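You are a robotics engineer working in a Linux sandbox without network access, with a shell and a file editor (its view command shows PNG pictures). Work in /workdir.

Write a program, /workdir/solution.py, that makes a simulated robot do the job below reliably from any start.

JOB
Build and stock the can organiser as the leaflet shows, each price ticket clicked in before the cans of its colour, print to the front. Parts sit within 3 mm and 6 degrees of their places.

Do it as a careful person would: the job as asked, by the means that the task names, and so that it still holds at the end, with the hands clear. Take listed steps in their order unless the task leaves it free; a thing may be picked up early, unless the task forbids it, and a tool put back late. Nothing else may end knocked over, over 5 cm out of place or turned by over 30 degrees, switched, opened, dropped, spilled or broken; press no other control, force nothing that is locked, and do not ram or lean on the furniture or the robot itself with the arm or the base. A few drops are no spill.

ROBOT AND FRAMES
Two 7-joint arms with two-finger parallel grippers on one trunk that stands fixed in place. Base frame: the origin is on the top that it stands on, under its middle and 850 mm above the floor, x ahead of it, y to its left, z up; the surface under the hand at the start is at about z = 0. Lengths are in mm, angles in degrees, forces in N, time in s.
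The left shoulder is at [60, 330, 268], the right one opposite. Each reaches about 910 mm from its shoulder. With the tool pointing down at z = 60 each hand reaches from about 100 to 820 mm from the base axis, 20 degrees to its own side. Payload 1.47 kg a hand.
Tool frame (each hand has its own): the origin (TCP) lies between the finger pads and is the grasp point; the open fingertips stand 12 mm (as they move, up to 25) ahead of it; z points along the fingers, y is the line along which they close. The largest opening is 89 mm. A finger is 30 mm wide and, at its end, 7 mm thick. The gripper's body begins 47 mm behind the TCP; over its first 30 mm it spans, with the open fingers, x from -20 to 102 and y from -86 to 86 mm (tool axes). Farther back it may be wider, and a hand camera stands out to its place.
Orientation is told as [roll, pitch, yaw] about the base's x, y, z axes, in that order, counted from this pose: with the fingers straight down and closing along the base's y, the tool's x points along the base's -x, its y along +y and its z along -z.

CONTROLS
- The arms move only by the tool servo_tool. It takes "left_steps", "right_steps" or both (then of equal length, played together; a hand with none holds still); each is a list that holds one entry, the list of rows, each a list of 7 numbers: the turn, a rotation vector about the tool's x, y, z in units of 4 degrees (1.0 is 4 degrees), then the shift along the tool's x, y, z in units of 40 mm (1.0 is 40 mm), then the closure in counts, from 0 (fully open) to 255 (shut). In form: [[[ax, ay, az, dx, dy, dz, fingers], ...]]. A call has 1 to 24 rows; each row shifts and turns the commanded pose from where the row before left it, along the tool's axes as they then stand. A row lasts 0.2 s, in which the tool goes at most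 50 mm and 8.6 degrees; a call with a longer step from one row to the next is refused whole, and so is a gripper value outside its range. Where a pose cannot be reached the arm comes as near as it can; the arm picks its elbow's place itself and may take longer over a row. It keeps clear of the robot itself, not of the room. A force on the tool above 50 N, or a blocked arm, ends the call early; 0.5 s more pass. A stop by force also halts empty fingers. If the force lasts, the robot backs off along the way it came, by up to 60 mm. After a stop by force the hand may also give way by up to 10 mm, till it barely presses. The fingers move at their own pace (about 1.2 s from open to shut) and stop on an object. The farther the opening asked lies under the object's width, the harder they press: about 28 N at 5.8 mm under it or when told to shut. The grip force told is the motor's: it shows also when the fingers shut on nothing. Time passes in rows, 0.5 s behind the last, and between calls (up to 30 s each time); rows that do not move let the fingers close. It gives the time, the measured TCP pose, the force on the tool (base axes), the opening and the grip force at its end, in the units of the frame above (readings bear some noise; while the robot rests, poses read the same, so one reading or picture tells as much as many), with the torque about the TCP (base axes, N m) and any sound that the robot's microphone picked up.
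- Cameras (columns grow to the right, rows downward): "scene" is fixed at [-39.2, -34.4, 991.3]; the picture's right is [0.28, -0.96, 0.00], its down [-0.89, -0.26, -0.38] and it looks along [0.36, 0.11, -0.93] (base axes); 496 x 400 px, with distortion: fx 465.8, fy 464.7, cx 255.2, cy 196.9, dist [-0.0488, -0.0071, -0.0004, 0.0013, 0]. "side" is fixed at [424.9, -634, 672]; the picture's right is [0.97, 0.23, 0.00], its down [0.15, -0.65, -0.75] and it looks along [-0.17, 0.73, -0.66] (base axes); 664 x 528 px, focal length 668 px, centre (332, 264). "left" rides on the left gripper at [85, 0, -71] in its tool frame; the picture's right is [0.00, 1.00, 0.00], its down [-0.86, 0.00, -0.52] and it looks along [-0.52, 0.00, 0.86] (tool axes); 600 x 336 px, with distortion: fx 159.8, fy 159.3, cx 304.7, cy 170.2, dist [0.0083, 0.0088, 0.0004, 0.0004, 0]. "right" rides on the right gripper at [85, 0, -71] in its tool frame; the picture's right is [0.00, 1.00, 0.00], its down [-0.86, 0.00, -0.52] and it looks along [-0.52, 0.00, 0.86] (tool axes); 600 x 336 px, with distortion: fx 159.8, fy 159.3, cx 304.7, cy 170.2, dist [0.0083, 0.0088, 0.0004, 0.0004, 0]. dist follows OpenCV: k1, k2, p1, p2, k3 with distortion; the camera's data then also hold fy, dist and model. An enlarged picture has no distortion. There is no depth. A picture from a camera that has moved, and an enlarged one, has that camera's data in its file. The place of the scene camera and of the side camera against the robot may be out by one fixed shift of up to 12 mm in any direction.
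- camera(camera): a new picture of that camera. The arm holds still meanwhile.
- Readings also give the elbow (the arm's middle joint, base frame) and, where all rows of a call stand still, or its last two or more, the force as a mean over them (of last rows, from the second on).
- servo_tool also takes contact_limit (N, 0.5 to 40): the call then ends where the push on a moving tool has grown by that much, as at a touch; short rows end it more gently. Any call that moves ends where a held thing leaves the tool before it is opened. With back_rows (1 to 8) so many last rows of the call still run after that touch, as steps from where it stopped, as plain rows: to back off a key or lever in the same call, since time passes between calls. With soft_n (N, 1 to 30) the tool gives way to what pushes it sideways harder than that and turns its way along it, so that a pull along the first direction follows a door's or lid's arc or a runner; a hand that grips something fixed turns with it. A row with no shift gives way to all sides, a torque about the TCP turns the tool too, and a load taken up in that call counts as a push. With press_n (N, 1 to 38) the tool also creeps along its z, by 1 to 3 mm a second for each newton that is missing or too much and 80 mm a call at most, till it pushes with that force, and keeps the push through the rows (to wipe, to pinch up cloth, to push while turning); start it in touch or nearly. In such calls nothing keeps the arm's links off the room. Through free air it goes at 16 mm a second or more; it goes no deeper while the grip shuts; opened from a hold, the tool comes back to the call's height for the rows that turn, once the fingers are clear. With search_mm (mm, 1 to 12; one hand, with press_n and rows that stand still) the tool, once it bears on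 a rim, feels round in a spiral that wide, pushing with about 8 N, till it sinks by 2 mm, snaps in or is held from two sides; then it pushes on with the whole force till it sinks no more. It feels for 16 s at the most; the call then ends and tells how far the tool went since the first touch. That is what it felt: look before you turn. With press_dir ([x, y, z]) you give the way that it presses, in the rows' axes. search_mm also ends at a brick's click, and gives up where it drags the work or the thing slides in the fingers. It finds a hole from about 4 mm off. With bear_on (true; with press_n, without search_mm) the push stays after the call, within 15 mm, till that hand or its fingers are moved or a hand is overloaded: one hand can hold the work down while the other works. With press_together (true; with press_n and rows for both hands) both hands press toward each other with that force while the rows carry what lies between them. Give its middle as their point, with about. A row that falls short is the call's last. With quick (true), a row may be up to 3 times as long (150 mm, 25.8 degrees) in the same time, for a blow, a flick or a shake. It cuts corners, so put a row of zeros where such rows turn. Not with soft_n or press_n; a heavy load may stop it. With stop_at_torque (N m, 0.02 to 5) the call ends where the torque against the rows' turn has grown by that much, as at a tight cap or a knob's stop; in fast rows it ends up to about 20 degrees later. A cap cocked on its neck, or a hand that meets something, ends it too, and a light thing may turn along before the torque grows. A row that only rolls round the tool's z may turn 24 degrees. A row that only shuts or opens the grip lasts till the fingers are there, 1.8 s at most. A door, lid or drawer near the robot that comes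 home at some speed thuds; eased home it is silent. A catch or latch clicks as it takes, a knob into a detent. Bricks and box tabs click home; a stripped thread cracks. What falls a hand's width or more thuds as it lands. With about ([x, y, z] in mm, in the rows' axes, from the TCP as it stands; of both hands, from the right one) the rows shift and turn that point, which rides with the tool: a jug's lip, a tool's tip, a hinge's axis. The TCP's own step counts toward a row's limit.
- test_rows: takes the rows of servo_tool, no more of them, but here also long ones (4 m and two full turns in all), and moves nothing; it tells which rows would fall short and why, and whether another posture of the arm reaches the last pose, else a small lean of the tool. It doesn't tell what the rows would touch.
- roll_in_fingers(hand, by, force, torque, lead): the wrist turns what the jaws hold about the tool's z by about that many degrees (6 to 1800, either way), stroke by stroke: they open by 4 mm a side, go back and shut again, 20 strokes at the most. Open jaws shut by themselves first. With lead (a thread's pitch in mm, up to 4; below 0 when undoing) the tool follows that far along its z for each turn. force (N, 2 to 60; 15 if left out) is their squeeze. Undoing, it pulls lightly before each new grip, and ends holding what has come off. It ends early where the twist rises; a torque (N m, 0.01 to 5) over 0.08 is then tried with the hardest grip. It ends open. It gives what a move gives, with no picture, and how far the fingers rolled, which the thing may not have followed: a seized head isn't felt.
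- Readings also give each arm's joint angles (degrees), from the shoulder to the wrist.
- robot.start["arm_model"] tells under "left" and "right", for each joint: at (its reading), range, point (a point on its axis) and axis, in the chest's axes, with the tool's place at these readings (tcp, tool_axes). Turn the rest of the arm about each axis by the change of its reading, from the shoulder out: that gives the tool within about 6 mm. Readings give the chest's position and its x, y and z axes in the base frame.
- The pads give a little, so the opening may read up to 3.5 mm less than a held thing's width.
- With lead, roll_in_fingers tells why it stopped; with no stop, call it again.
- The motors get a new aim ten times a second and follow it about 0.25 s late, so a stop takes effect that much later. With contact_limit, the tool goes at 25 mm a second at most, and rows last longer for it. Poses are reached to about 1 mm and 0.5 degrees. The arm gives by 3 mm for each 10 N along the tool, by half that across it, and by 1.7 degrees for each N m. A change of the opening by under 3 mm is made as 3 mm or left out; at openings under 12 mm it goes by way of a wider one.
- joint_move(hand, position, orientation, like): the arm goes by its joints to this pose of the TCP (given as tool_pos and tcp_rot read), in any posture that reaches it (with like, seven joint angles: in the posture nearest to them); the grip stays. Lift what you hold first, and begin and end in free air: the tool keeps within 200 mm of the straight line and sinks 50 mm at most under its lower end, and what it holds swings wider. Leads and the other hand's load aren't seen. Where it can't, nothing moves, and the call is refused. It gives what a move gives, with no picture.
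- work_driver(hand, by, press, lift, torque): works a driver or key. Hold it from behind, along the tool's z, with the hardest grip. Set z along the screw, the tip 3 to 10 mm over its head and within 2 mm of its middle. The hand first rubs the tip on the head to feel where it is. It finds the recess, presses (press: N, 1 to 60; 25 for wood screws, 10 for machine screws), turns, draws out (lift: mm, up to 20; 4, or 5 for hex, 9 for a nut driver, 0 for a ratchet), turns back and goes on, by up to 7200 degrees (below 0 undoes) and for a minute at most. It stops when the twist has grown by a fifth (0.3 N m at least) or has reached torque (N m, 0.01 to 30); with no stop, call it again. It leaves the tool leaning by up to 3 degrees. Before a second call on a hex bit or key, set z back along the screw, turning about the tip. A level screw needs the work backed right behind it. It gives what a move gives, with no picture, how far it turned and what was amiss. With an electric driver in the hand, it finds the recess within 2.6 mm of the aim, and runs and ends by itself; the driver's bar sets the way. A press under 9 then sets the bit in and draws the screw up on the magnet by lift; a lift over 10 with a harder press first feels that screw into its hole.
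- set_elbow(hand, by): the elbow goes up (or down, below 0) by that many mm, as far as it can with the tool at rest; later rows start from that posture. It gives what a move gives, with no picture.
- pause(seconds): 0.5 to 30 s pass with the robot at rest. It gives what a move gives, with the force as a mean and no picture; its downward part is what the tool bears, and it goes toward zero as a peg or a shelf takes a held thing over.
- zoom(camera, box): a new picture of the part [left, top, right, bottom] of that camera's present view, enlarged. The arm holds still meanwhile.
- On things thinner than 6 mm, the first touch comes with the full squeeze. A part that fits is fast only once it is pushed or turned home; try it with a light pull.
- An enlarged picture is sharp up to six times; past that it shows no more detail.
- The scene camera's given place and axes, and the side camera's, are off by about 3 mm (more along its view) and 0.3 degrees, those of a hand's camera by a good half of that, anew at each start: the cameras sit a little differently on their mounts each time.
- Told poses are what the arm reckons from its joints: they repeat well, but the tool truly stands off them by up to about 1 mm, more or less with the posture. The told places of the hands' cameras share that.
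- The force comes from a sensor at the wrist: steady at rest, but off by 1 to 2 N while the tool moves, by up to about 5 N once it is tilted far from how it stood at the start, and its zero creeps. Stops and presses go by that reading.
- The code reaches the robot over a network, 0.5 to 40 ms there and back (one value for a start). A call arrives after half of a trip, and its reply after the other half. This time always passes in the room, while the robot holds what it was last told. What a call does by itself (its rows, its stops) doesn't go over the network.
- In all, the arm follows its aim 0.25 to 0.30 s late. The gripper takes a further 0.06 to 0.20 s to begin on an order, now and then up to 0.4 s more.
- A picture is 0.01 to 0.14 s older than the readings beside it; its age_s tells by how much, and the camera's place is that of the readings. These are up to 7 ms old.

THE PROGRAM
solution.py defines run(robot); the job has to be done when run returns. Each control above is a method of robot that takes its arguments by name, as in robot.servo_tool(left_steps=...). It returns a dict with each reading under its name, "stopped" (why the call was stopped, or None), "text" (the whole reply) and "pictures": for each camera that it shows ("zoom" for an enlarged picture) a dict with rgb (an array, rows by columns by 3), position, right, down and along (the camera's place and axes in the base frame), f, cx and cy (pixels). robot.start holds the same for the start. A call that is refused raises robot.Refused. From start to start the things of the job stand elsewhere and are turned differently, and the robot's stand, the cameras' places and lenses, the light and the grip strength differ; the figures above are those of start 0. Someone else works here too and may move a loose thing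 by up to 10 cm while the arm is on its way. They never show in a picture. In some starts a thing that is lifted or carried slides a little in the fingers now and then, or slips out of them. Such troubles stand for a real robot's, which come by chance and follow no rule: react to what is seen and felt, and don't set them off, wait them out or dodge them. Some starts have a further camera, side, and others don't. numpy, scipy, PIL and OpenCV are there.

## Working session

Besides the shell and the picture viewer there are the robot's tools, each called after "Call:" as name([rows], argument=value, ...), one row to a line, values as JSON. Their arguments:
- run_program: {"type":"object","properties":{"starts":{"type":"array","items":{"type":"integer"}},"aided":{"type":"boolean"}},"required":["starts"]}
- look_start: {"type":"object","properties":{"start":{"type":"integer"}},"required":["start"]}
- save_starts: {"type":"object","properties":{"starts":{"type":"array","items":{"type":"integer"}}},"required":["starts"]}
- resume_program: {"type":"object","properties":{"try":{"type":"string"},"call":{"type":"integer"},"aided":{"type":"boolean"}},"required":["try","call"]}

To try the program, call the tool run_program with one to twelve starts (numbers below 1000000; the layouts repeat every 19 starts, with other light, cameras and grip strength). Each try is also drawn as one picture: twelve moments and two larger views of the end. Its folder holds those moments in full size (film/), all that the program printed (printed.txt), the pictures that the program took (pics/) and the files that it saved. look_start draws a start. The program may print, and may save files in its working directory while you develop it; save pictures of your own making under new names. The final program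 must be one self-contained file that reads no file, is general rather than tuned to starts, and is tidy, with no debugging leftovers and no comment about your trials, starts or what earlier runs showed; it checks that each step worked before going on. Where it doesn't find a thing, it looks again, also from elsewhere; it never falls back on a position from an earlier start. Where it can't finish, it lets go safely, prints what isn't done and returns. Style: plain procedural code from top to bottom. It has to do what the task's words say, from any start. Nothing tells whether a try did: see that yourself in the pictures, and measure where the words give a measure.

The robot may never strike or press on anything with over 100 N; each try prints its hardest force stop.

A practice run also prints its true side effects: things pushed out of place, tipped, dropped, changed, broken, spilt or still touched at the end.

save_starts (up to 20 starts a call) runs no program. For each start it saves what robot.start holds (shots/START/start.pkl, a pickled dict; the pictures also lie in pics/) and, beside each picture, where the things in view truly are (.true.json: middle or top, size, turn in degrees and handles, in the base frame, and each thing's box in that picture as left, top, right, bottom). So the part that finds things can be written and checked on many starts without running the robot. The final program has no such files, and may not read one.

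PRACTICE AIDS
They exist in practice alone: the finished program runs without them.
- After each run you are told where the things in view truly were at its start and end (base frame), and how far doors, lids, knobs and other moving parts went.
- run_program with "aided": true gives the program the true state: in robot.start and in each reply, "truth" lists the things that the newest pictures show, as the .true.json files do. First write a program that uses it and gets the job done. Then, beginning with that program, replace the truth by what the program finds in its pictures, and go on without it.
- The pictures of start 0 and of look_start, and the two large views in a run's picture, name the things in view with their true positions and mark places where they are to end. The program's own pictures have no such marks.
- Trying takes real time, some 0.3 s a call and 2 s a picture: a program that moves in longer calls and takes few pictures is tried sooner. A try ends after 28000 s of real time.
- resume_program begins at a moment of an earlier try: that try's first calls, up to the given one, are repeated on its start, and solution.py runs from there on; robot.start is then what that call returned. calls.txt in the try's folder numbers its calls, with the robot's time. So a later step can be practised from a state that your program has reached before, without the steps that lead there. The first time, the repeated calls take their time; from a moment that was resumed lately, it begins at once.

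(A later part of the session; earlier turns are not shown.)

```bash
cd /workdir && cat src/c_move.py; head -c 22000 src/d_see.py
```

```text
# ---------------------------------------------------------------------------------------------
# Moving

def call(cell, control, **arguments):
    """Use one of the robot's controls and keep its readings."""
    reply = getattr(cell.robot, control)(**arguments)
    cell.readings.update(reply)
    cell.heard += [sound for sound in ("snap", "thud") if sound in str(reply.get("heard"))]
    for hand, held in cell.held.items():
        if held:
            held.part.pose = tool_pose(cell, hand) @ held.in_hand
    return reply


def reading(cell, hand, name):
    return np.array(cell.readings[f"{hand}_{name}"], float)


def joints_of(cell, hand):
    return reading(cell, hand, "joint angles")


def tool_pose(cell, hand):
    return shift(*reading(cell, hand, "tool_pos")) @ turn("xyz", reading(cell, hand, "tcp_rot")) @ DOWN


def holds(cell, hand):
    return reading(cell, hand, "finger_gap") > 0.7 * cell.held[hand].width - 1.3


def counts_for(gap):
    return int(np.clip(round((FULL_GAP - gap) / GAP_PER_COUNT), 0, SHUT))


def servo_rows(cell, hand, rows, **options):
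    """Play rows of turn and shift with the fingers as last ordered. Returns why they were stopped."""
    rows = [[*map(float, row), cell.counts[hand]] for row in rows]
    for first in range(0, len(rows), 24):
        reply = call(cell, "servo_tool", **{f"{hand}_steps": [rows[first:first + 24]]}, **options)
        if reply["stopped"]:
            cell.aim[hand] = tool_pose(cell, hand)
            return reply["stopped"]
    return None


def servo(cell, hand, *legs, **options):
    """Move in straight lines. Each leg is a pose and the length of a row on the way to it."""
    rows = []
    for goal, stride in legs:
        step = inverse(cell.aim[hand]) @ goal
        twist = Rotation.from_matrix(step[:3, :3]).as_rotvec()
        distance, angle = apart(cell.aim[hand], goal)
        count = int(np.ceil(max(distance / stride, angle / 8, 1)))
        for i in range(count):
            along = Rotation.from_rotvec(-twist * i / count).apply(step[:3, 3])
            rows.append(np.r_[np.degrees(twist) / 4, along / 40] / count)
        cell.aim[hand] = goal
    return servo_rows(cell, hand, rows, **options)


def set_fingers(cell, hand, gap):
    if cell.counts[hand] != counts_for(gap):
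        cell.counts[hand] = counts_for(gap)
        servo_rows(cell, hand, [np.zeros(6)])


def travel(cell, hand, goal):
    """Bring an arm to a posture on a way that is clear. Returns why it was stopped."""
    corners = route(cell, hand, joints_of(cell, hand), goal)
    if corners is None:
        log(cell, "NO WAY", hand, joints_of(cell, hand), goal)  # DEV
        return "no clear way"
    # Only on short moves does the arm surely keep to the straight line between two postures.
    stops = [joints_of(cell, hand)]
    for corner in corners:
        places = link_frames(hand, np.linspace(stops[-1], corner, 9))[:, 7, :3, 3]
        length = np.linalg.norm(np.diff(places, axis=0), axis=1).sum()
        count = int(max(length / 230, np.abs(corner - stops[-1])[:6].max() / 50)) + 1
        stops += list(np.linspace(stops[-1], corner, count + 1)[1:])
    for joints in stops[1:]:
        pose = link_frames(hand, joints)[0, 7]
        angles = Rotation.from_matrix((pose @ DOWN)[:3, :3]).as_euler("xyz", degrees=True)
        try:
            reply = call(cell, "joint_move", hand=hand, position=pose[:3, 3].tolist(),
                         orientation=angles.tolist(), like=joints.tolist())
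        except cell.robot.Refused as refusal:
            log(cell, "REFUSED", hand, joints, str(refusal)[:200])  # DEV
            return str(refusal)
        cell.aim[hand] = tool_pose(cell, hand) if reply["stopped"] else pose
        if reply["stopped"] or np.abs(joints_of(cell, hand) - joints)[4:].max() > 60:
            return reply["stopped"] or "the arm took another posture"
    return None


def arrive(cell, hand, posture):
    """Travel to a posture, and note it as one to avoid if that fails. Returns whether the arm is there."""
    stopped = travel(cell, hand, posture)
    if stopped and (not cell.held[hand] or holds(cell, hand)):
        cell.failed[hand].append(posture)
    return not stopped


def take_turn(cell, hand):
    """Make room for this arm by sending the other one to its rest."""
    if np.abs(joints_of(cell, other(hand)) - cell.rest[other(hand)]).max() > 5:
        stopped = travel(cell, other(hand), cell.rest[other(hand)])
        if stopped:
            raise RuntimeError(f"the {other(hand)} arm cannot get out of the way: {stopped}")
        cell.rest[other(hand)] = joints_of(cell, other(hand))
    cell.active = hand


def hover(cell, hand, poses, height=0):
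    """Bring a hand this high over the one of these poses that is easiest to take. Returns whether it did."""
    blocks = obstacles(cell)
    idle = arm_as_balls(cell, other(hand), cell.rest[other(hand)])
    options = []
    for pose in poses:
        if tool_gaps(blocks, shift(z=height) @ pose[None], tool_balls(FULL_GAP)).min() > 10:
            joints, cost = stances(blocks, hand, idle, pose, (0, 0, height))
            options += zip(cost + travel_time(joints_of(cell, hand), joints), joints)
    if options:
        take_turn(cell, hand)
    options.sort(key=lambda option: option[0])
    return any(travel(cell, hand, joints) is None for _, joints in options[:3])


# ---------------------------------------------------------------------------------------------
# Seeing

# How far a thing that stands level may be out, along and about its own axes.
LEVEL = (9, 9, 0, 0, 0, 9)


def camera_pose(picture):
    pose = shift(*picture["position"])
    pose[:3, :3] = np.transpose([picture["right"], picture["down"], picture["along"]])
    return pose


def as_view(picture, correction):
    """A picture with its colour cast and exposure evened out, and the camera that took it."""
    image = picture["rgb"].astype(np.float32)
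    pixels = image.reshape(-1, 3)[::7] + 1
    cast = np.median(pixels / pixels.mean(1, keepdims=True), 0)
    image = image / cast
    return SimpleNamespace(image=(image / np.median(pixels.mean(1))).astype(np.float32),
                           pose=camera_pose(picture) @ correction, f=picture["f"],
                           centre=np.array([picture["cx"], picture["cy"]]), covers=[])


def project(view, points):
    seen = transform(inverse(view.pose), points)
    return seen[..., :2] / np.maximum(seen[..., 2:], 1e-3) * view.f + view.centre


def sample(image, pixels):
    """The image's values at these places (rows by columns by 2), NaN outside of it."""
    pixels = np.clip(pixels, -99, 9999).astype(np.float32)
    return cv2.remap(image, pixels[..., 0], pixels[..., 1], cv2.INTER_LINEAR,
                     borderMode=cv2.BORDER_CONSTANT, borderValue=(np.nan,) * 3)


def hidden(view, points):
    """Which points have something known between them and the camera."""
    covered = np.zeros(len(points), bool)
    for item in view.covers:
        size = item.half + (item.radius, item.radius, 0)
        start = transform(item.inward, points)
        way = transform(item.inward, [view.pose[:3, 3]]) - start + 1e-9
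        a, b = (-size - start) / way, (size - start) / way
        enter, leave = np.minimum(a, b).max(1), np.maximum(a, b).min(1)
        if item.radius > 0:
            pace = np.linalg.norm(way[:, :2], axis=1)
            nearest = -(start * way)[:, :2].sum(1) / pace ** 2
            miss = np.linalg.norm((start + nearest[:, None] * way)[:, :2], axis=1)
            chord = np.sqrt(np.maximum(item.radius ** 2 - miss ** 2, 0)) / pace
            enter, leave = np.maximum(enter, nearest - chord), np.minimum(leave, nearest + chord)
        covered |= (np.maximum(enter, 0.01) < leave) & (enter < 1)
    return covered


def edge_points(corners, colour, spacing):
    """Points along a closed outline: each row holds the place, the direction, and the colour inside."""
    rows = []
    for a, b in zip(corners, np.roll(corners, -1, 0)):
        length = np.linalg.norm(b - a)
        count = int(max(length / spacing, 3))
        for share in (np.arange(count) + 1) / (count + 1):
            rows.append([*(a + share * (b - a)), *((b - a) / length), *TINTS[colour]])
    return np.array(rows)


def silhouette(view, pose, corners, colour, spacing):
    """Edge points round a convex body as this view shows it, in the body's frame."""
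    pixels = project(view, transform(pose, corners)).astype(np.float32)
    hull = cv2.convexHull(pixels, clockwise=False, returnPoints=False)[:, 0]
    return edge_points(corners[hull], colour, spacing)


def rectangle(width, depth, z=0.0):
    """Corners in the order that the edge points of an outline seen from above need."""
    return np.array([(-1, -1, 0), (-1, 1, 0), (1, 1, 0), (1, -1, 0)]) * (width / 2, depth / 2, 0) + (0, 0, z)


def facing(view, pose):
    """How squarely the camera faces the front of a part, from -1 (its back) to 1."""
    sight = transform(inverse(pose), [view.pose[:3, 3]])[0]
    return -sight[1] / np.linalg.norm(sight)


def part_edges(view, pose, kind, colour):
    """Edge points round a plate or ticket, with its tabs if it has fallen, and round its label."""
    width, thickness, height = SIZES[kind]
    cut = CORNER_CUTS[kind]
    corners = np.r_[rectangle(width, thickness), rectangle(width, thickness, height - cut),
                    rectangle(width - 2 * cut, thickness, height)]
    edges = silhouette(view, pose, corners, colour, 4)
    for tab in TABS[kind] if pose[2, 2] < 0.8 else ():
        corners = np.r_[rectangle(TAB_WIDTH, 4), rectangle(TAB_WIDTH, 4, -TAB_DEPTH)] + (tab, 0, 0)
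        edges = np.r_[edges, silhouette(view, pose, corners, colour, 3)]
        edges = edges[(np.abs(edges[:, 0] - tab) > TAB_WIDTH / 2 + 1) | (np.abs(edges[:, 2]) > 0.5)]
    if kind == "ticket" and facing(view, pose) > 0.15:
        return np.r_[edges, edge_points(LABEL, "white", 3)]
    return edges


def base_edges(view, pose, slots):
    body = np.r_[rectangle(*BASE_SIZE[:2]), rectangle(*BASE_SIZE[:2], -BASE_SIZE[2])]
    rows = [edge_points(transform(slot, rectangle(*SLOT_SIZE)), "black", 5) for slot in slots]
    return np.concatenate([silhouette(view, pose, body, "black", 10)] + rows)


def measure_edges(view, pose, edges, reach):
    """Find each edge point in the picture, up to so many mm from where the pose puts it.

    Returns the points that are in view, their normals in the picture, where they were found
    along these normals, and how distinct they are.
    """
    points = transform(pose, edges[:, :3])
    pixels = project(view, points)
    along = project(view, transform(pose, edges[:, :3] + edges[:, 3:6])) - pixels
    along /= np.linalg.norm(along, axis=1, keepdims=True) + 1e-9
    normals = along[:, ::-1] * (1, -1)
    scale = view.f / np.linalg.norm(pose[:3, 3] - view.pose[:3, 3])
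    span = max(reach * scale, 2.0)
    offsets = np.arange(-np.ceil(span) - 2, np.ceil(span) + 2.1, 0.5)
    lines = pixels[:, None] + offsets[:, None] * normals[:, None]
    colours = sum(sample(view.image, lines + side * along[:, None]) for side in (-1, 0, 1)) / 3
    tint = (colours * edges[:, None, 6:]).sum(2)
    usable = np.isfinite(tint).all(1) & ~hidden(view, points)
    if not usable.any():
        return edges[:0, :3], normals[:0], offsets[:0], offsets[:0]
    tint, brightness = tint[usable], colours[usable].mean(2)
    fall = cv2.GaussianBlur(tint[:, :-4] - tint[:, 4:], (5, 1), 1)
    offsets, rows = offsets[2:-2], np.arange(len(fall))
    best = np.argmax((fall * (1 - 0.5 * (offsets / offsets[-1]) ** 2))[:, 1:-1], 1) + 1
    before, peak, after = fall[rows, best - 1], fall[rows, best], fall[rows, best + 1]
    fine = np.clip(0.5 * (before - after) / np.minimum(before - 2 * peak + after, -1e-6), -1, 1)
    found = (pixels * normals).sum(1)[usable] + offsets[best] + 0.5 * fine
    contrast = peak / (brightness[rows, best + 2] + 0.15)
    return edges[usable, :3], normals[usable], found, np.clip((contrast - 0.04) / 0.12, 0, 1)


def edge_errors(view, pose, measured):
    points, normals, found, _ = measured
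    return (project(view, transform(pose, points)) * normals).sum(1) - found


def fit_pose(views, pose, edges_of, doubt=LEVEL, reaches=(5, 2.5, 1.2)):
    """Shift and turn a pose until the edges lie on those in the pictures.

    The doubt says how far the pose may be out along and about each of its own axes.
    Returns the pose and the share of the edge points in view that agree with it.
    """
    scale = np.mean([view.f / np.linalg.norm(pose[:3, 3] - view.pose[:3, 3]) for view in views])
    values, fitted = np.zeros(7), pose

    def errors_at(trial):
        return np.concatenate([edge_errors(view, trial, some) for view, some in zip(views, measured)])

    def residuals(trial):
        # The last unknown is how much blur and glare make the outline swell.
        errors = errors_at(pose @ nudge(trial[:6] * doubt)) / scale + 0.6 * np.tanh(trial[6] / 2)
        return np.r_[np.arcsinh(errors * 8 / reach) * reach / 8 * weights, 0.7 * trial]

    for reach in reaches:
        measured = [measure_edges(view, fitted, edges_of(view, fitted), reach) for view in views]
        weights = np.concatenate([some[3] for some in measured])
        if weights.sum() < 8:
            return pose, 0.0
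        values = least_squares(residuals, values).x
        fitted = pose @ nudge(values[:6] * doubt)
    return fitted, np.mean((np.abs(errors_at(fitted)) < max(0.7 * scale, 0.8)) & (weights > 0.2))


def camera_correction(views, base, slots):
    """How a camera sits on its mount, from views of the base between which the hand has turned."""
    values = np.zeros(12)
    told = [view.pose for view in views]
    for reach in (6, 3, 1.2):
        pose = base @ nudge(values[6:])
        measured = [measure_edges(view, pose, base_edges(view, pose, slots), reach) for view in views]

        def residuals(trial):
            errors = [trial * (0.3, 0.3, 0.3, 3, 3, 3, 0, 0, 3, 3, 3, 0)]
            for view, start, some in zip(views, told, measured):
                view.pose = start @ nudge(trial[:6])
                errors.append(edge_errors(view, base @ nudge(trial[6:]), some) * some[3])
            return np.concatenate(errors)

        values = least_squares(residuals, values, loss="soft_l1", f_scale=reach / 4).x
    return nudge(values[:6])


def carried(pose, edges):
    return np.c_[transform(pose, edges[:, :3]), edges[:, 3:6] @ pose[:3, :3].T, edges[:, 6:]]


def top_edges(kind, colour):
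    """Edge points round the top face of a plate or ticket."""
    width, thickness, height = SIZES[kind]
    return edge_points(rectangle(width - 2 * CORNER_CUTS[kind], thickness, height), colour, 3)


def rim_edges(radii):
    """Edge points on circles round the lid of a can."""
    return np.array([(radius * np.cos(angle), radius * np.sin(angle), SIZES["can"][2],
                      np.sin(angle), -np.cos(angle), 0, *TINTS["white"])
                     for radius in radii for angle in np.radians(np.arange(0, 360, 3))])


def search(view, edges, middle, radius, yaws=(0,), count=1, grain=2.0, lines=False):
    """The upright poses round a middle at which these level edges match the picture best, with scores.

    With lines, it does not matter which side of an edge is the brighter one.
    """
    def directions(x, y):
        return np.stack([x * x - y * y, 2 * x * y] if lines else [x, y], -1)

    extent = int(np.linalg.norm(edges[:, :2], axis=1).max() / grain) + 2
    span = int(radius / grain)
    grid = np.arange(-span - extent, span + extent + 1) * grain
    plane = np.dstack([*np.meshgrid(grid, grid), np.zeros((len(grid),) * 2)]) + middle
    blur = max(0.3 * grain * view.f / np.linalg.norm(view.pose[:3, 3] - middle), 0.7)
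    smooth = cv2.GaussianBlur(view.image, (0, 0), blur)
    layers = []
    for level in np.unique(edges[:, [2, 6, 7, 8]], axis=0):
        colours = sample(smooth, project(view, plane + (0, 0, level[0])))
        tint = (colours @ level[1:]).astype(np.float32)
        x, y = cv2.Sobel(tint, -1, 1, 0) / 4, cv2.Sobel(tint, -1, 0, 1) / 4
        size = np.hypot(x, y) + (0.04 + 0.1 * colours.mean(2)) * (0.25 if lines else 1)
        slope = np.nan_to_num(directions(x / size, y / size))
        layers.append((slope, edges[(edges[:, [2, 6, 7, 8]] == level).all(1)]))
    scores = np.zeros((len(yaws), 2 * span + 1, 2 * span + 1), np.float32)
    for score, yaw in zip(scores, yaws):
        for slope, some in layers:
            some = carried(turn("z", yaw), some)
            columns, rows = np.round(some[:, :2].T / grain).astype(int) + extent
            stencil = np.zeros((2 * extent + 1, 2 * extent + 1, 2), np.float32)
            np.add.at(stencil, (rows, columns), directions(some[:, 4], -some[:, 3]))
            score += cv2.matchTemplate(slope, stencil, cv2.TM_CCORR) / len(edges)
    best, found = scores.max(0), []
    for _ in range(count):
        row, column = np.unravel_index(np.argmax(best), best.shape)
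        place = middle + grain * np.array([column - span, row - span, 0])
        found.append((upright(*place, yaws[np.argmax(scores[:, row, column])]), best[row, column]))
        best[max(row - 12, 0):row + 13, max(column - 12, 0):column + 13] = -1
    return found


def fit_can(view, pose, reach=6):
    """Find a standing can by its lid, whose pull tab also tells how it is turned. Returns pose and score."""
    rim = rim_edges(RIM_RADII)
    lid = np.r_[rim, edge_points(rectangle(*PULL_TAB[0]) + PULL_TAB[1], "white", 0.2)]
    (pose, _), = search(view, rim, pose[:3, 3], reach, grain=0.4, lines=True)
    (pose, _), = search(view, lid, pose[:3, 3], 3, np.arange(0, 360, 4), grain=0.6, lines=True)
    return search(view, lid, pose[:3, 3], 1.3, yaw_of(pose) + np.arange(-4, 5), grain=0.3, lines=True)[0]


def surface_colours(view, pose, points, normals):
    """The colours at those points of a body's surface that face the camera."""
    world = transform(pose, points)
    sight = view.pose[:3, 3] - world
    in_front = (sight * (normals @ pose[:3, :3].T)).sum(1) > 0.12 * np.linalg.norm(sight, axis=1)
    colours = sample(view.image, project(view, world)[None])[0]
    return colours[in_front & np.isfinite(colours).all(1) & ~hidden(view, world)]


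def can_colour(view, pose):
    """The colour of a can's shoulder and side, or None if it is none of the three."""
    rings = ((25.3, 103, 0.5), (26.5, 97, 0), (26.5, 88, 0), (26.5, 78, 0), (26.5, 68, 0))
    rows = np.array([(r * np.cos(a), r * np.sin(a), z, np.cos(a), np.sin(a), up)
                     for r, z, up in rings for a in np.radians(np.arange(0, 360, 6))])
    colours = surface_colours(view, pose, rows[:, :3], rows[:, 3:])
    if len(colours) < 15:
        return None
    warmth = (colours[:, 0] - colours[:, 2]) / (colours.sum(1) + 0.3)
    low, high = np.percentile(warmth, (30, 70))
    view.note = (round(low, 2), round(high, 2), round(np.percentile(colours.mean(1), 30), 2), len(colours))  # DEV
    if high > 0.12:
        return "orange"
    if low < -0.08:
        return "blue"
    return "black" if np.percentile(colours.mean(1), 30) < 0.6 else None


def ticket_colour(view, pose):
    """The colour of a ticket's top, or None if that is hidden."""
    top = np.array([(x, y, SIZES["ticket"][2]) for x in range(-18, 19, 2) for y in (-1, 0, 1)])
    colours = surface_colours(view, pose, top, np.tile((0, 0, 1), (len(top), 1)))
    if len(colours) < 15:
        return None
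    warmth = np.median((colours[:, 0] - colours[:, 2]) / (colours.sum(1) + 0.3))
    view.note = (warmth, np.median(colours))  # DEV
    return "orange" if warmth > 0.12 else "blue" if warmth < -0.1 else "black"


def shows_print(view, pose):
    """Whether the face of a ticket that the camera sees bears the white price label."""
    side = -np.sign(facing(view, pose))
    points = np.array([(x, 4 * side, z) for x in range(-18, 19, 2) for z in range(8, 25, 2)])
    top = np.array([(x, 0, SIZES["ticket"][2]) for x in range(-18, 19, 2)])
    face = surface_colours(view, pose, points, np.tile((0, side, 0), (len(points), 1)))
    edge = surface_colours(view, pose, top, np.tile((0, 0, 1), (len(top), 1)))
    if len(face) < 30 or len(edge) < 5 or abs(facing(view, pose)) < 0.15:
        return None
    view.note = (np.percentile(face.min(1), 70), np.median(edge.min(1)))  # DEV
    return np.percentile(face.min(1), 70) > 1.5 * np.median(edge.min(1))


def covered_by(view, parts):
    """The same view, in which these parts are known to hide what lies behind them."""
    blocks = [part_block(part, -3 if part.kind == "can" else -1) for part in parts]
    return imagine(view, covers=view.covers + blocks)


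def look(cell, camera, pose=None, size=None):
    """An enlarged view that takes in a box standing on a pose, or else all that the camera sees."""
    lens = cell.robot.start["pictures"][camera]
    frame = np.array(lens["rgb"].shape[1::-1])
    low, high = np.zeros(2), frame
    if camera in HANDS:
        call(cell, "pause", seconds=0.5)
    if pose is not None:
        mount = tool_pose(cell, camera) @ cell.mounts[camera] if camera in HANDS else camera_pose(lens)
        sight = SimpleNamespace(pose=mount, f=lens["f"], centre=(lens["cx"], lens["cy"]))
        corners = transform(pose, np.r_[rectangle(*size[:2]), rectangle(*size)])
        pixels = np.clip(project(sight, corners), 0, frame)
        half = max(np.max(np.ptp(pixels, axis=0) / frame), 0.17) * frame / 2
        middle = np.clip((pixels.min(0) + pixels.max(0)) / 2, half, frame - half)
        low, high = middle - half, middle + half
    reply = call(cell, "zoom", camera=camera, box=[int(value) for value in (*low, *high)])
    view = as_view(reply["pictures"]["zoom"], cell.corrections.get(camera, np.eye(4)))
    view.calibrated = camera in cell.corrections
    for hand in HANDS:
        tool, gap = tool_pose(cell, hand), reading(cell, hand, "finger_gap")
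        view.covers += [block(tool @ shift(0, side * (gap / 2 + 8), -50), (30, 15, 50 + fingertip(gap)))
                        for side in (-1, 1)] + [block(tool @ shift(z=-200), (44, 120, 160))]
    return covered_by(view, cell.parts)


def group_edges(view, pose, members):
    """Edge points of several parts, each given with its pose in the frame of the group."""
    return np.concatenate([np.zeros((0, 9))] + [
        carried(local, part_edges(view, pose @ local, part.kind, part.colour)) for part, local in members])


def empty_slots(cell):
    taken = [part.step for part in cell.parts]
    return [seat_pose(np.eye(4), step) @ shift(tab)
            for step, (kind, *_) in enumerate(LEAFLET) if step not in taken for tab in TABS[kind]]


def fit_base(cell, view, pose, reaches=(5, 2.5, 1.2)):
    """Fit the base, with the plates that stand in it."""
    members = [(part, seat_pose(np.eye(4), part.step)) for part in cell.parts
               if part.step is not None and part.kind != "can"]

    def edges_of(_, trial):
        return np.r_[base_edges(view, trial, empty_slots(cell)), group_edges(view, trial, members)]

    level = upright(*pose[:2, 3], BASE_SIZE[2], yaw_of(pose))
    pose, _ = fit_pose([view], level, edges_of, reaches=reaches[:2])
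    # Until a camera has been calibrated, it may be out along its line of sight.
    pose, share = fit_pose([view], pose, edges_of, (9, 9, 0 if view.calibrated else 1.5, 0, 0, 9), reaches[1:])
    return upright(*pose[:2, 3], BASE_SIZE[2], yaw_of(pose)), share


def fit_parts(view, pose, parts, doubt=LEVEL, reaches=(5, 2.5, 1.2)):
    """Fit parts that keep their places to each other. Returns the move that does it, and the share."""
    members = [(part, inverse(pose) @ part.pose) for part in parts]
    fitted, share = fit_pose([view], pose, lambda _, trial: group_edges(view, trial, members), doubt, reaches)
    return fitted @ inverse(pose), share


def fit_freely(views, part, pose, reaches, doubt=(6, 6, 6, 12, 12, 12)):
    """Fit a part that may lie in any way to several views. Returns the pose and the share."""
    middle = shift(z=SIZES[part.kind][2] / 2)

    def edges_of(view, trial):
        return carried(inverse(middle), part_edges(view, trial @ inverse(middle), part.kind, part.colour))

    fitted, share = fit_pose(views, pose @ middle, edges_of, doubt, reaches)
    return fitted @ inverse(middle), share


def slope_field(views, colour, twins, axes):
    """At each point of a grid, the way in which the views show the colour to grow, leaving out its twins."""
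    grid = np.stack(np.meshgrid(*axes, indexing="ij"), -1)
    field = np.zeros(grid.shape, np.float32)
    for view in views:
        image = cv2.GaussianBlur(view.image, (0, 0), 1.5)
        for twin in twins:
            width, thickness, height = np.add(SIZES[twin.kind], (3, 3, 1.5))
            corners = transform(twin.pose, np.r_[rectangle(width, thickness), rectangle(width, thickness, height)])
            cv2.fillConvexPoly(image, cv2.convexHull(project(view, corners).astype(np.int32)), (np.nan,) * 3)
        colours = sample(image, project(view, grid).reshape(len(grid), -1, 2)).reshape(grid.shape)
        tint = colours @ TINTS[colour]
        slope = np.stack(np.gradient(tint if colour == "black" else np.maximum(tint, 0)), -1)
        size = np.linalg.norm(slope, axis=3) + 0.02 + 0.05 * colours.mean(3)
        field += np.nan_to_num(slope / size[..., None]) / len(views)
    return field


def search_freely(views, part, twins, middle, radius=130, grain=2.5):
    """Poses round a middle at which the outline of a plate or ticket, lying in any way, matches the views."""
    low = np.r_[middle[:2] - radius, -5]
    axes = [np.arange(start, start + span, grain) for start, span in zip(low, (2 * radius, 2 * radius, 115))]
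    sharp = slope_field(views, part.colour, twins, axes)
    fields = {blur: gaussian_filter(sharp, np.array([blur, blur, blur, 0]) / grain) for blur in (4, 3, 2, 1.4, 1)}
    centre = shift(z=SIZES[part.kind][2] / 2)
    edges = carried(inverse(centre), edge_points(profile(part.kind), part.colour, SIZES[part.kind][0] / 7))
    inward = np.cross(edges[:, 3:6], (0, 1, 0))
    rng, found = np.random.default_rng(0), []

    def scores(poses, field):
        places = np.clip((transform(poses, edges[:, :3]) - low) / grain + 0.5, 0, np.subtract(field.shape[:3], 1))
        slopes = field[tuple(np.moveaxis(places.astype(int), 2, 0))]
        return ((slopes @ poses[:, :3, :3]) * inward).sum(2).mean(1)

    def scatter(count, distance, degrees):
        moves = np.tile(np.eye(4), (count, 1, 1))
        moves[:, :3, :3] = Rotation.from_rotvec(np.radians(rng.normal(0, degrees, (count, 3)))).as_matrix()
        moves[:, :3, 3] = rng.normal(0, distance, (count, 3))
        return moves

    # Many random poses for each way to lie: flat, on its side or head, anyhow, or high up. The best are improved.
    for lie, spread, highest in ((turn("x", 90), 9, 22), (turn("y", 90), 1, 18), (turn("y", 180), 1, 18),
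                                 (np.eye(4), 150, 22), (turn("x", 90), 14, 80)):
        poses = np.array([turn("z", yaw) @ lie for yaw in range(360)])[rng.integers(0, 360, 70000)]
        poses = poses @ scatter(len(poses), 0, spread)
        poses[:, 2, 3] = rng.uniform(0, highest, len(poses)) - transform(poses, edges[:, :3])[..., 2].min(1)
        poses[:, :2, 3] = middle[:2] + rng.uniform(-radius, radius, (len(poses), 2)) * 
```

```bash
cd /workdir && tail -c +22001 src/d_see.py; head -c 22000 src/e_job.py
```

```text
0.85
        for count, (blur, field) in zip((1800, 800, 300, 150, 100), fields.items()):
            poses = poses[np.argsort(-scores(poses, field))[:count]]
            for _ in range(5):
                trials = np.tile(poses, (5, 1, 1)) @ scatter(5 * count, 0.6 * blur, min(1.6 * blur, spread))
                trials = np.r_[poses, trials]
                poses = trials[scores(trials, field).reshape(6, count).argmax(0) * count + np.arange(count)]
        enough = len(found) + 3
        for pose in poses[np.argsort(-scores(poses, sharp))]:
            distinct = all(apart(pose, item)[0] > 6 or pose[:3, 2] @ item[:3, 2] < 0.96 for item in found)
            found += [pose] * (distinct and len(found) < enough)
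    return [pose @ inverse(centre) for pose in found]


def is_vacant(cell, kind, pose):
    """Whether a plate or ticket at this pose would lie outside of the furniture and the known parts."""
    width, _, height = SIZES[kind]
    points = list(product(np.linspace(-0.4, 0.4, 5) * width, (0,), np.linspace(0.2, 0.8, 3) * height))
    blocks = furniture_blocks(cell) + [part_block(part) for part in cell.parts]
    room = gaps(blocks, transform(pose, points)[:, None], np.zeros(1))
    return np.median(room.min(1)) > 2.5


def spot_part(cell, views, part, middle):
    """The pose in which these views show a plate or ticket round a middle, however it lies, or None."""
    poses = search_freely(views, part, [item for item in cell.parts if item.colour == part.colour], middle)
    for view, z in zip(views, (CARRIER_TOP, CARRIER_TOP + TAB_DEPTH) * 2):
        standing = search(view, top_edges(part.kind, part.colour), np.r_[middle[:2], z], 130, range(0, 180, 3), 5)
        poses += [pose for pose, _ in standing if all(apart(pose, item.pose)[0] > 22 for item in cell.parts)][:2]
    spins = (0, 180) if part.kind == "ticket" else (0,)
    fits = [fit_freely(views, part, pose @ turn("z", spin), (2, 1.2))
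            for pose in poses + [part.pose] if is_vacant(cell, part.kind, pose) for spin in spins]
    fits.sort(key=lambda fit: -fit[1])
    fits += [fit_freely(views, part, pose, (5, 2.5, 1.2)) for pose in [fit[0] for fit in fits[:4]] + [part.pose]]
    pose, share = max((fit for fit in fits if is_vacant(cell, part.kind, fit[0])),
                      key=lambda fit: fit[1], default=(part.pose, 0))
    log(cell, "spotted", part.kind, part.colour, pose, share, "tilt", np.degrees(np.arccos(pose[2, 2])), truth(cell, part, pose), [fit[1] for fit in fits])  # DEV
    return pose if share > 0.48 else None


def spot_can(cell, views, part, middle):
    """The pose in which these views show a standing can round a middle, or None."""
    rim, best, highest = rim_edges(RIM_RADII[::2]), None, 0.25
    for view, z in product(views[:2], (0, CARRIER_TOP)):
        for pose, _ in search(view, rim, np.r_[middle[:2], z], 130, count=8, grain=1.5, lines=True):
            colours = [can_colour(some, pose) for some in views]
            if colours.count(part.colour) > 1 and all(apart(pose, item.pose)[0] > 24 for item in cell.parts):
                score = np.mean([search(some, rim, pose[:3, 3], 2, grain=1, lines=True)[0][1] for some in views])
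                log(cell, "can spotted", pose, score, colours, verbose=True)  # DEV
                if score > highest:
                    best, highest = pose, score
    return best


# ---------------------------------------------------------------------------------------------
# Finding the things

def new_part(kind, colour, pose):
    return SimpleNamespace(kind=kind, colour=colour, pose=pose, step=None, misses=0, stuck=0)


def move_base(cell, pose):
    """Note a new pose of the base, and of all that stands in it."""
    for part in cell.parts:
        if part.step is not None:
            part.pose = pose @ inverse(cell.base) @ part.pose
    cell.base = pose


def views_over(cell, point, size, height=330, ahead=30):
    """Views from above of a place, one after the other, each from elsewhere."""
    hands = [hand for hand in HANDS if not cell.held[other(hand)]]
    for hand in sorted(hands, key=lambda name: np.linalg.norm(point - SHOULDERS[name])):
        for side in (0, 180, 90, -90):
            poses = [upright(*point[:2], height, side + yaw) @ shift(ahead + x) @ DOWN
                     for yaw in (0, 30, -30) for x in (0, -30, 40)]
            if hover(cell, hand, poses):
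                yield hand, look(cell, hand, shift(*point), size)


def find_rack(cell):
    """Find the rack with the plates. It also tells where the furniture stands."""
    slots = [(kind, colour, upright(x, y, 0, yaw)) for kind, colour, x, y, yaw in RACK_SLOTS]
    edges = np.concatenate([carried(slot, top_edges(kind, colour)) for kind, colour, slot in slots])
    middle = np.array([330, 380, CARRIER_TOP])
    for camera in ("right", "left", "scene"):
        view = look(cell, camera, shift(*middle), (420, 600, 60))
        for pose, _ in search(view, edges, middle, 200, np.arange(-12, 13, 2), 2):
            parts = [new_part(kind, colour, pose @ slot) for kind, colour, slot in slots]
            move, share = fit_parts(covered_by(view, parts), pose, parts)
            log(cell, "rack", camera, move @ pose, share)  # DEV
            if share > 0.5:
                cell.parts += [new_part(part.kind, part.colour, move @ part.pose) for part in parts]
                cell.carriers["rack"] = move @ pose @ shift(z=-CARRIER_TOP)
                cell.anchor = cell.carriers["rack"][:3, 3]
                return
    raise RuntimeError("the rack with the plates was not found")


def spot_base(cell, view, middle, radius):
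    """Look for the base in one view, however it is turned. Returns whether it was there."""
    slots = [edge_points(transform(slot, rectangle(*SLOT_SIZE)), "black", 4) for slot in empty_slots(cell)]
    built = [part for part in cell.parts if part.step is not None]
    tops = [carried(seat_pose(np.eye(4), part.step), top_edges(part.kind, part.colour))
            for part in built if part.kind != "can"]
    edges = np.concatenate([edge_points(rectangle(*BASE_SIZE[:2]), "black", 8)] + slots + tops)
    fits = []
    for pose, _ in search(view, edges, middle, radius, np.arange(0, 360, 2), 3):
        moved = [imagine(part, pose=seat_pose(pose, part.step)) for part in built]
        fits.append(fit_base(cell, covered_by(view, moved), pose))
    pose, share = max(fits, key=lambda fit: fit[1])
    log(cell, "base spotted", pose, [fit[1] for fit in fits])  # DEV
    if share > 0.55:
        move_base(cell, pose)
    return share > 0.55


def find_base(cell):
    middle = cell.anchor + (-20, -250, 0) if cell.base is None else cell.base[:3, 3] * (1, 1, 0)
    middle, size = middle + (0, 0, BASE_SIZE[2]), (400, 400, 0)
    if not spot_base(cell, look(cell, cell.active, shift(*middle), size), middle, 150):
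        if not any(spot_base(cell, view, middle, 170) for _, view in views_over(cell, middle, size)):
            raise RuntimeError("the base was not found")


def calibrate(cell, hand):
    """Learn how a hand's camera sits on its mount, from two views of the base."""
    views, yaws = [], np.arange(0, 360, 30)
    for _ in range(4):
        poses = [upright(*cell.base[:2, 3], 200, yaw) @ shift(out) @ DOWN for yaw in yaws for out in (20, -20)]
        if not hover(cell, hand, poses):
            break
        view = look(cell, hand, cell.base, (*BASE_SIZE[:2], 0))
        pose, share = fit_base(cell, view, cell.base, (9, 3, 1.2))
        log(cell, "calibration view", hand, pose, share)  # DEV
        if share < 0.6 or views and apart(pose, cell.base)[0] > 8:
            views = []
            find_base(cell)
            continue
        move_base(cell, pose)
        views.append(view)
        if len(views) == 2:
            cell.corrections[hand] = camera_correction(views, cell.base, empty_slots(cell))
            log(cell, "correction", cell.corrections[hand][:3, 3], apart(np.eye(4), cell.corrections[hand])[1])  # DEV
            return
        now = yaw_of(tool_pose(cell, hand) @ DOWN)
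        yaws = [yaw for yaw in range(0, 360, 30) if abs(wrapped(yaw - now)) > 110]


def missing(cell, kind):
    """The colours of the parts of a kind whose whereabouts are not known."""
    colours = [step[1] for step in LEAFLET if step[0] == kind]
    for part in cell.parts:
        if part.kind == kind:
            colours.remove(part.colour)
    return colours


def is_clear(cell, part):
    """Whether the middle of a part's top is well away from all that is known."""
    top = transform(part.pose, [(0, 0, SIZES[part.kind][2])])
    return gaps(obstacles(cell), top[None], np.zeros(1)).min() > 16


def confirm(cell, hand, part):
    """Zoom in on a place where a can or ticket seems to stand, and note it if one does."""
    width, _, height = SIZES[part.kind]
    if not is_clear(cell, part):
        return
    view = look(cell, hand, part.pose, (width + 20, width + 20, height))
    if part.kind == "can":
        part.pose, score = fit_can(view, part.pose)
        found, colour = score > 0.26, can_colour(view, part.pose)
    else:
        move, score = fit_parts(view, part.pose, [part])
        part.pose = move @ part.pose
        found, colour = score > 0.55, ticket_colour(view, part.pose)
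    log(cell, "  confirm", part.kind, part.colour, part.pose, score, colour, getattr(view, "note", None))  # DEV
    if found and is_clear(cell, part) and colour in missing(cell, part.kind) and part.colour in (colour, None):
        cell.parts.append(new_part(part.kind, colour, part.pose))


def find_stock(cell):
    """Find the cans and tickets whose whereabouts are not known."""
    middle = cell.anchor + TRAY_FROM_RACK + (0, 0, CARRIER_TOP)
    row = middle + (TICKET_ROW, 0, 0)
    for hand, view in views_over(cell, middle + (0, 0, 50), (270, 270, 0)):
        for pose, score in search(view, rim_edges(RIM_RADII[::2]), middle, 220, count=10, grain=1.5, lines=True):
            if missing(cell, "can") and score > 0.3:
                confirm(cell, hand, new_part("can", None, pose))
        for colour in missing(cell, "ticket"):
            # The shadow of another ticket can pass for the black one, so that is looked for last.
            if colour == "black" and len(missing(cell, "ticket")) > 1:
                continue
            in_row = [part.pose @ shift(side * TICKET_PITCH) for part in cell.parts for side in (1, -1)
                      if part.kind == "ticket" and part.step is None and colour == "black"]
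            spotted = search(view, top_edges("ticket", colour), row, 130, np.arange(-180, 0, 4), 3)
            for pose in in_row + [pose for pose, _ in spotted]:
                if colour in missing(cell, "ticket"):
                    confirm(cell, hand, new_part("ticket", colour, pose))
        if len(cell.parts) == len(LEAFLET):
            tickets = np.array([part.pose for part in cell.parts if part.kind == "ticket"])
            x, y = np.median(tickets[:, :2, 3], 0)
            cell.carriers["tray"] = upright(x, y, 0, np.median(yaw_of(tickets)) + 90) @ shift(-TICKET_ROW)
            return
    raise RuntimeError("not all cans and tickets were found")


def survey(cell):
    """Find all the things of the job, and calibrate both hand cameras."""
    raised = cell.aim["right"].copy()
    raised[[0, 2], 3] = 380, 370
    servo(cell, "right", (raised, 45))
    find_rack(cell)
    cell.rest = {hand: rest_posture(cell, hand) for hand in HANDS}
    find_base(cell)
    calibrate(cell, "right")
    find_stock(cell)
    calibrate(cell, "left")


def follow_carrier(cell, view, part, radius=0):
    """Note how the rack or the tray that a part came in has moved, by what still stands in it."""
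    name = "rack" if part.kind in PLATES else "tray"
    carrier = cell.carriers[name]
    group = [item for item in cell.parts if item.step is None and is_over(carrier, middle_of(item))]
    members = [item for item in group if item.kind != "can" and stands(item)]
    if not members or not is_over(carrier, middle_of(part)):
        return
    middle = shift(*np.mean([item.pose[:2, 3] for item in members], 0), CARRIER_TOP)
    move, share = fit_parts(view, middle, members)
    if share < 0.6 and radius:
        tops = [carried(levelled(inverse(middle) @ item.pose), top_edges(item.kind, item.colour))
                for item in members]
        (pose, _), = search(view, np.concatenate(tops), middle[:3, 3], radius, range(-60, 61, 2))
        moved = [new_part(item.kind, item.colour, pose @ inverse(middle) @ item.pose) for item in members]
        move, share = fit_parts(covered_by(imagine(view, covers=[]), moved), pose, moved)
        move = move @ pose @ inverse(middle)
    log(cell, "  carrier", apart(move @ middle, middle), share, verbose=not radius)  # DEV
    if share > 0.5:
        for item in [item for item in group if item is not part] + [part]:
            item.pose = move @ item.pose
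        cell.vacated = [(kind, move @ slot if is_over(carrier, slot[:3, 3]) else slot)
                        for kind, slot in cell.vacated]
        cell.carriers[name] = move @ carrier


def find_again(cell, part, last=None):
    """Look from several sides for a part that has gone from its place, or fell on its way from there."""
    log(cell, "LOST", part.kind, part.colour, part.pose, last, cell.heard)  # DEV
    cell.parts = [item for item in cell.parts if item is not part]
    if last is None:
        for _, view in islice(views_over(cell, part.pose[:3, 3], (440, 440, 60)), 1):
            follow_carrier(cell, view, part, 130)
    first = part.pose[:2, 3]
    last = first if last is None else last[:2]
    places = list(np.linspace(last, first, int(np.ceil(np.linalg.norm(last - first) / 150)) + 1))
    everywhere = product(np.linspace(110, cell.anchor[0] + 190, 4), cell.anchor[1] + np.linspace(100, -650, 6))
    spot, level, height = (spot_can, 110, 330) if part.kind == "can" else (spot_part, CARRIER_TOP, 240)
    for place in places + sorted(everywhere, key=lambda other_place: np.linalg.norm(other_place - last)):
        middle = np.r_[place, level]
        views = [view for _, view in islice(views_over(cell, middle, (260, 260, 40), height, -30), 4)]
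        pose = spot(cell, views, part, middle) if len(views) > 1 else None
        if pose is not None:
            part.pose = pose
            cell.parts.append(part)
            return
    raise RuntimeError(f"a {part.colour} {part.kind} was not found again")


def measure_part(view, part):
    """Where a view shows a part that is about where it should be, or None."""
    if part.kind == "can":
        pose, share = fit_can(view, part.pose)
        view.share = share  # DEV
        return pose if share > 0.28 else None
    if not stands(part):
        pose, share = fit_freely([view], part, part.pose, (2.5, 1.2), (1, 1, 1, 0.5, 0.5, 0.5))
        view.share = share  # DEV
        return pose if share > 0.45 else None
    # A plate may lean either way in its slot.
    fits = [fit_freely([view], part, levelled(part.pose) @ turn("x", lean), (5, 2.5, 1.2), (9, 9, 0, 3, 0, 9))
            for lean in ((0,) if part.kind == "ticket" else (0, 4.5, -4.5))]
    pose, share = fits[0] if fits[0][1] > 0.9 else max(fits, key=lambda fit: fit[1])
    view.share = share  # DEV
    return pose if share > (0.55 if apart(pose, part.pose)[0] < 6 else 0.85) else None


def see_part(cell, part):
    """Measure a part afresh from above. Returns whether it is still about where it was."""
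    width, _, height = SIZES[part.kind]
    depth = 150 if "stop" in part.kind and stands(part) and part.step is None else 60
    view = look(cell, cell.active, part.pose, (width + 30, depth, height))
    if part.kind in PLATES and stands(part) and part.step is None:
        follow_carrier(cell, view, part)
    pose = measure_part(view, part)
    log(cell, "  seen", pose, view.share, pose is not None and apart(pose, part.pose), pose is not None and tilt_of(pose), truth(cell, part, pose))  # DEV
    if pose is None:
        return False
    part.pose = pose
    if part.kind == "ticket" and shows_print(view, pose) not in (facing(view, pose) > 0, None):
        part.pose = pose @ turn("z", 180)
        log(cell, "PRINT FLIPPED")  # DEV
    return True


def see_load(cell, hand):
    """Measure how a part that is pinched by two edges sits in the fingers, since it may have swung there."""
    held, tool = cell.held[hand], tool_pose(cell, hand)
    part, pinch = held.part, tool @ shift(z=fingertip(held.width) - 4)
    view = look(imagine(cell, parts=[]), hand, part.pose @ shift(z=-20), np.add(SIZES[part.kind], (20, 60, 30)))
    fits = []
    for angle in sorted(range(-60, 61, 10), key=abs):
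        swung = imagine(part, pose=pinch @ turn("y", angle) @ inverse(pinch) @ part.pose)
        move, share = fit_parts(view, pinch, [swung], (4, 0.5, 2, 1, 6, 2))
        fits.append((move @ swung.pose, share - 0.1 * bool(angle)))
    pose, share = max(fits, key=lambda fit: fit[1])
    log(cell, "  in hand", apart(pose, part.pose), share, "was", truth(cell, part), "now", truth(cell, part, pose), tilt_of(part.pose), tilt_of(pose), [fit[1] for fit in fits])  # DEV
    if share > 0.55:
        part.pose, held.in_hand = pose, inverse(tool) @ pose


def see_base(cell):
    """Measure the base afresh from above. Returns whether it is still about where it was."""
    view = look(cell, cell.active, cell.base, (*BASE_SIZE[:2], 60))
    pose, share = fit_base(cell, view, cell.base)
    log(cell, "  base", pose, "moved", apart(pose, cell.base), share, verbose=share > 0.6)  # DEV
    if share > 0.45:
        move_base(cell, pose)
    return share > 0.45


# ---------------------------------------------------------------------------------------------
# Handling one part

def shut_on(cell, hand, width):
    """Shut the fingers. Returns whether they have met something of this width."""
    # The fingertips advance as they close, so they go all the way only once they have met it.
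    for gap in (width - 9, 0):
        set_fingers(cell, hand, gap)
        log(cell, "  grip", reading(cell, hand, "finger_gap"), reading(cell, hand, "contact_force"), verbose=True)  # DEV
        if abs(reading(cell, hand, "finger_gap") - width) > (2.5 if width < 9 else 4):
            return False
    return True


def come_down(cell, hand, goal, clear, beyond):
    """Come down to a pose, feeling the way over the last stretch and a little beyond.

    Returns how far short of the pose that ended, or None if the arm could not follow.
    """
    way = way_in(goal)
    near = shift(*way * clear) @ goal
    height = max(cell.aim[hand][2, 3] - near[2, 3], 0)
    caution = {} if cell.margins == MARGINS[0] else {"contact_limit": 15}
    stopped = (servo(cell, hand, (shift(z=height) @ near, 20), (near, 35), **caution)
               or servo(cell, hand, (shift(*way * -beyond) @ goal, 4), contact_limit=7))
    if not stopped and apart(tool_pose(cell, hand), cell.aim[hand])[0] > 3 + beyond:
        log(cell, "FELL SHORT", tool_pose(cell, hand), cell.aim[hand])  # DEV
        return None
    return (tool_pose(cell, hand) - goal)[:3, 3] @ way


def rise(cell, hand, height, way=(0, 0, 1)):
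    start = cell.aim[hand]
    clear = shift(*np.multiply(way, 14)) @ start
    return servo(cell, hand, (clear, 7), (shift(z=height - 14) @ clear, 35))


def press_down(cell, hand, rows, **options):
    down = tool_pose(cell, hand)[:3, :3].T @ (0, 0, -1)
    stopped = servo_rows(cell, hand, np.zeros((rows, 6)), press_dir=down.tolist(), **options)
    cell.aim[hand] = tool_pose(cell, hand)
    log(cell, "   pressed", options, cell.aim[hand][:3, 3], reading(cell, hand, "contact_force"), cell.heard)  # DEV
    return stopped or ""


def approach(cell, plan, gap):
    """Bring a hand over a part and measure that afresh. Returns whether the plan still fits it."""
    part, before = plan.part, plan.part.pose
    take_turn(cell, plan.hand)
    set_fingers(cell, plan.hand, gap)
    if not arrive(cell, plan.hand, plan.posture):
        return False
    # A fallen part has just been seen from several sides, and may be hidden from this one.
    if not see_part(cell, part) and stands(part):
        if part.step is None:
            find_again(cell, part)
        else:
            find_base(cell)
        return False
    if part.kind == "can":
        plan.grasp = turn("z", yaw_of(before) - yaw_of(part.pose)) @ plan.grasp
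    return part.kind == "can" or apart(before, part.pose)[1] < 15


def drag(cell, plan):
    """Push or draw a fallen part along with the shut fingertips, and see where it lies then."""
    hand, part, press = plan.hand, plan.part, plan.stroke.press
    if not approach(cell, plan, 0):
        return
    over, before = cell.aim[hand], middle_of(part)
    goal = grasp_frame(part) @ plan.grasp if press else shift(z=-carry_height(cell, part)) @ over
    above = come_down(cell, hand, goal, 30, 15 if press else 0)
    start = tool_pose(cell, hand)
    log(cell, "  on the part", above, reading(cell, hand, "contact_force"))  # DEV
    if above is not None and above < 20 and press:
        press_down(cell, hand, 5, press_n=press, bear_on=True)
        for pose in [shift(*spot) @ cell.aim[hand] for spot in plan.stroke.path[1:]]:
            if np.linalg.norm(reading(cell, hand, "contact_force")[:2]) < press:
                servo(cell, hand, (pose, 2), press_n=press, press_dir=(-start[2, :3]).tolist(), bear_on=True)
    elif above is not None and above < 2:
        servo(cell, hand, (shift(*plan.stroke.path[-1]) @ cell.aim[hand], 4), contact_limit=5)
    end = cell.aim[hand] = tool_pose(cell, hand)
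    log(cell, "  dragged", (end - start)[:3, 3], reading(cell, hand, "contact_force"))  # DEV
    rise(cell, hand, over[2, 3] - end[2, 3])
    servo(cell, hand, (over, 35))
    find_again(cell, part, before + (end - start)[:3, 3])
    part.misses = 0
    if np.linalg.norm(middle_of(part) - before) < 10:
        cell.failed[hand] += list(postures(hand, over))
        part.stuck += 1


def grip(cell, plan):
    """Take hold of a part. Returns whether the fingers have it."""
    hand, part, width = plan.hand, plan.part, grip_width(plan.part.kind, plan.grasp)
    if not approach(cell, plan, open_gap(width)):
        return False
    over, goal = cell.aim[hand], grasp_frame(part) @ plan.grasp
    # To pinch a fallen part by its edges, the fingertips first feel for the ground beside it.
    by_edges = width > 9 and not stands(part)
    above = come_down(cell, hand, goal, 36, 6 * by_edges)
    log(cell, "  reached", above, reading(cell, hand, "contact_force"), verbose=stands(part))  # DEV
    if above is not None and above < 3:
        if by_edges:
            servo(cell, hand, (shift(*way_in(goal) * 1.2) @ tool_pose(cell, hand), 3))
        if shut_on(cell, hand, width):
            missed = (inverse(goal) @ tool_pose(cell, hand))[:3, 3] * (1, 0, 1)
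            cell.held[hand], part.misses = held_part(part, plan.grasp @ shift(*missed)), 0
            return True
    log(cell, "GRIP FAILED", above, tool_pose(cell, hand), reading(cell, hand, "finger_gap"))  # DEV
    set_fingers(cell, hand, open_gap(width))
    rise(cell, hand, over[2, 3] - cell.aim[hand][2, 3], way_in(goal))
    part.misses += 1
    if not stands(part) or part.misses > 2 and part.step is None:
        cell.failed[hand] += list(postures(hand, over))
        find_again(cell, part, middle_of(part))
    elif above is None:
        cell.failed[hand].append(plan.posture)
    return False


def let_go(cell, hand):
    """Take the weight off the hand, open it, and rise."""
    held = cell.held[hand]
    if reading(cell, hand, "contact_force")[2] > 1.5:
        eased = cell.aim[hand].copy()
        eased[2, 3] = tool_pose(cell, hand)[2, 3] + 0.5
        servo(cell, hand, (eased, 5))
    log(cell, "  let go", reading(cell, hand, "contact_force"), verbose=True)  # DEV
    set_fingers(cell, hand, release_gap(held.width))
    cell.held[hand] = None
    rise(cell, hand, carry_height(cell, held.part))


def hand_over(cell, seat):
    """Pass the held part to the other hand, which takes it by a better grasp."""
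    giver, taker = active_first(cell)
    held, plan = cell.held[giver], plan_hand_over(cell, seat)
    if plan is None:
        raise RuntimeError(f"no hand can bring the {held.part.kind} to its place")
    taking = held_part(held.part, plan.grasp)
    set_fingers(cell, taker, open_gap(taking.width))
    offered = plan.pose @ inverse(held.in_hand)
    if not arrive(cell, giver, plan.postures[giver]) or servo(cell, giver, (offered, 20)):
        return
    goal = held.part.pose @ plan.grasp
    if holds(cell, giver) and arrive(cell, taker, plan.postures[taker]):
        if not servo(cell, taker, (goal @ shift(z=-40), 15)):
            servo(cell, taker, (goal, 4), contact_limit=7)
        log(cell, "  taker", (inverse(goal) @ tool_pose(cell, taker))[:3, 3], truth(cell, held.part))  # DEV
        if apart(tool_pose(cell, taker), goal)[0] < 3 and shut_on(cell, taker, taking.width):
            cell.held, cell.active = {giver: None, taker: taking}, taker
        empty = other(cell.active)
        set_fingers(cell, empty, release_gap(held.width) if empty == giver else open_gap(taking.width))
        servo(cell, empty, (cell.aim[empty] @ shift(z=-30), 7), (cell.aim[empty] @ shift(z=-70), 20))
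        log(cell, "HANDED OVER", cell.active == take
```

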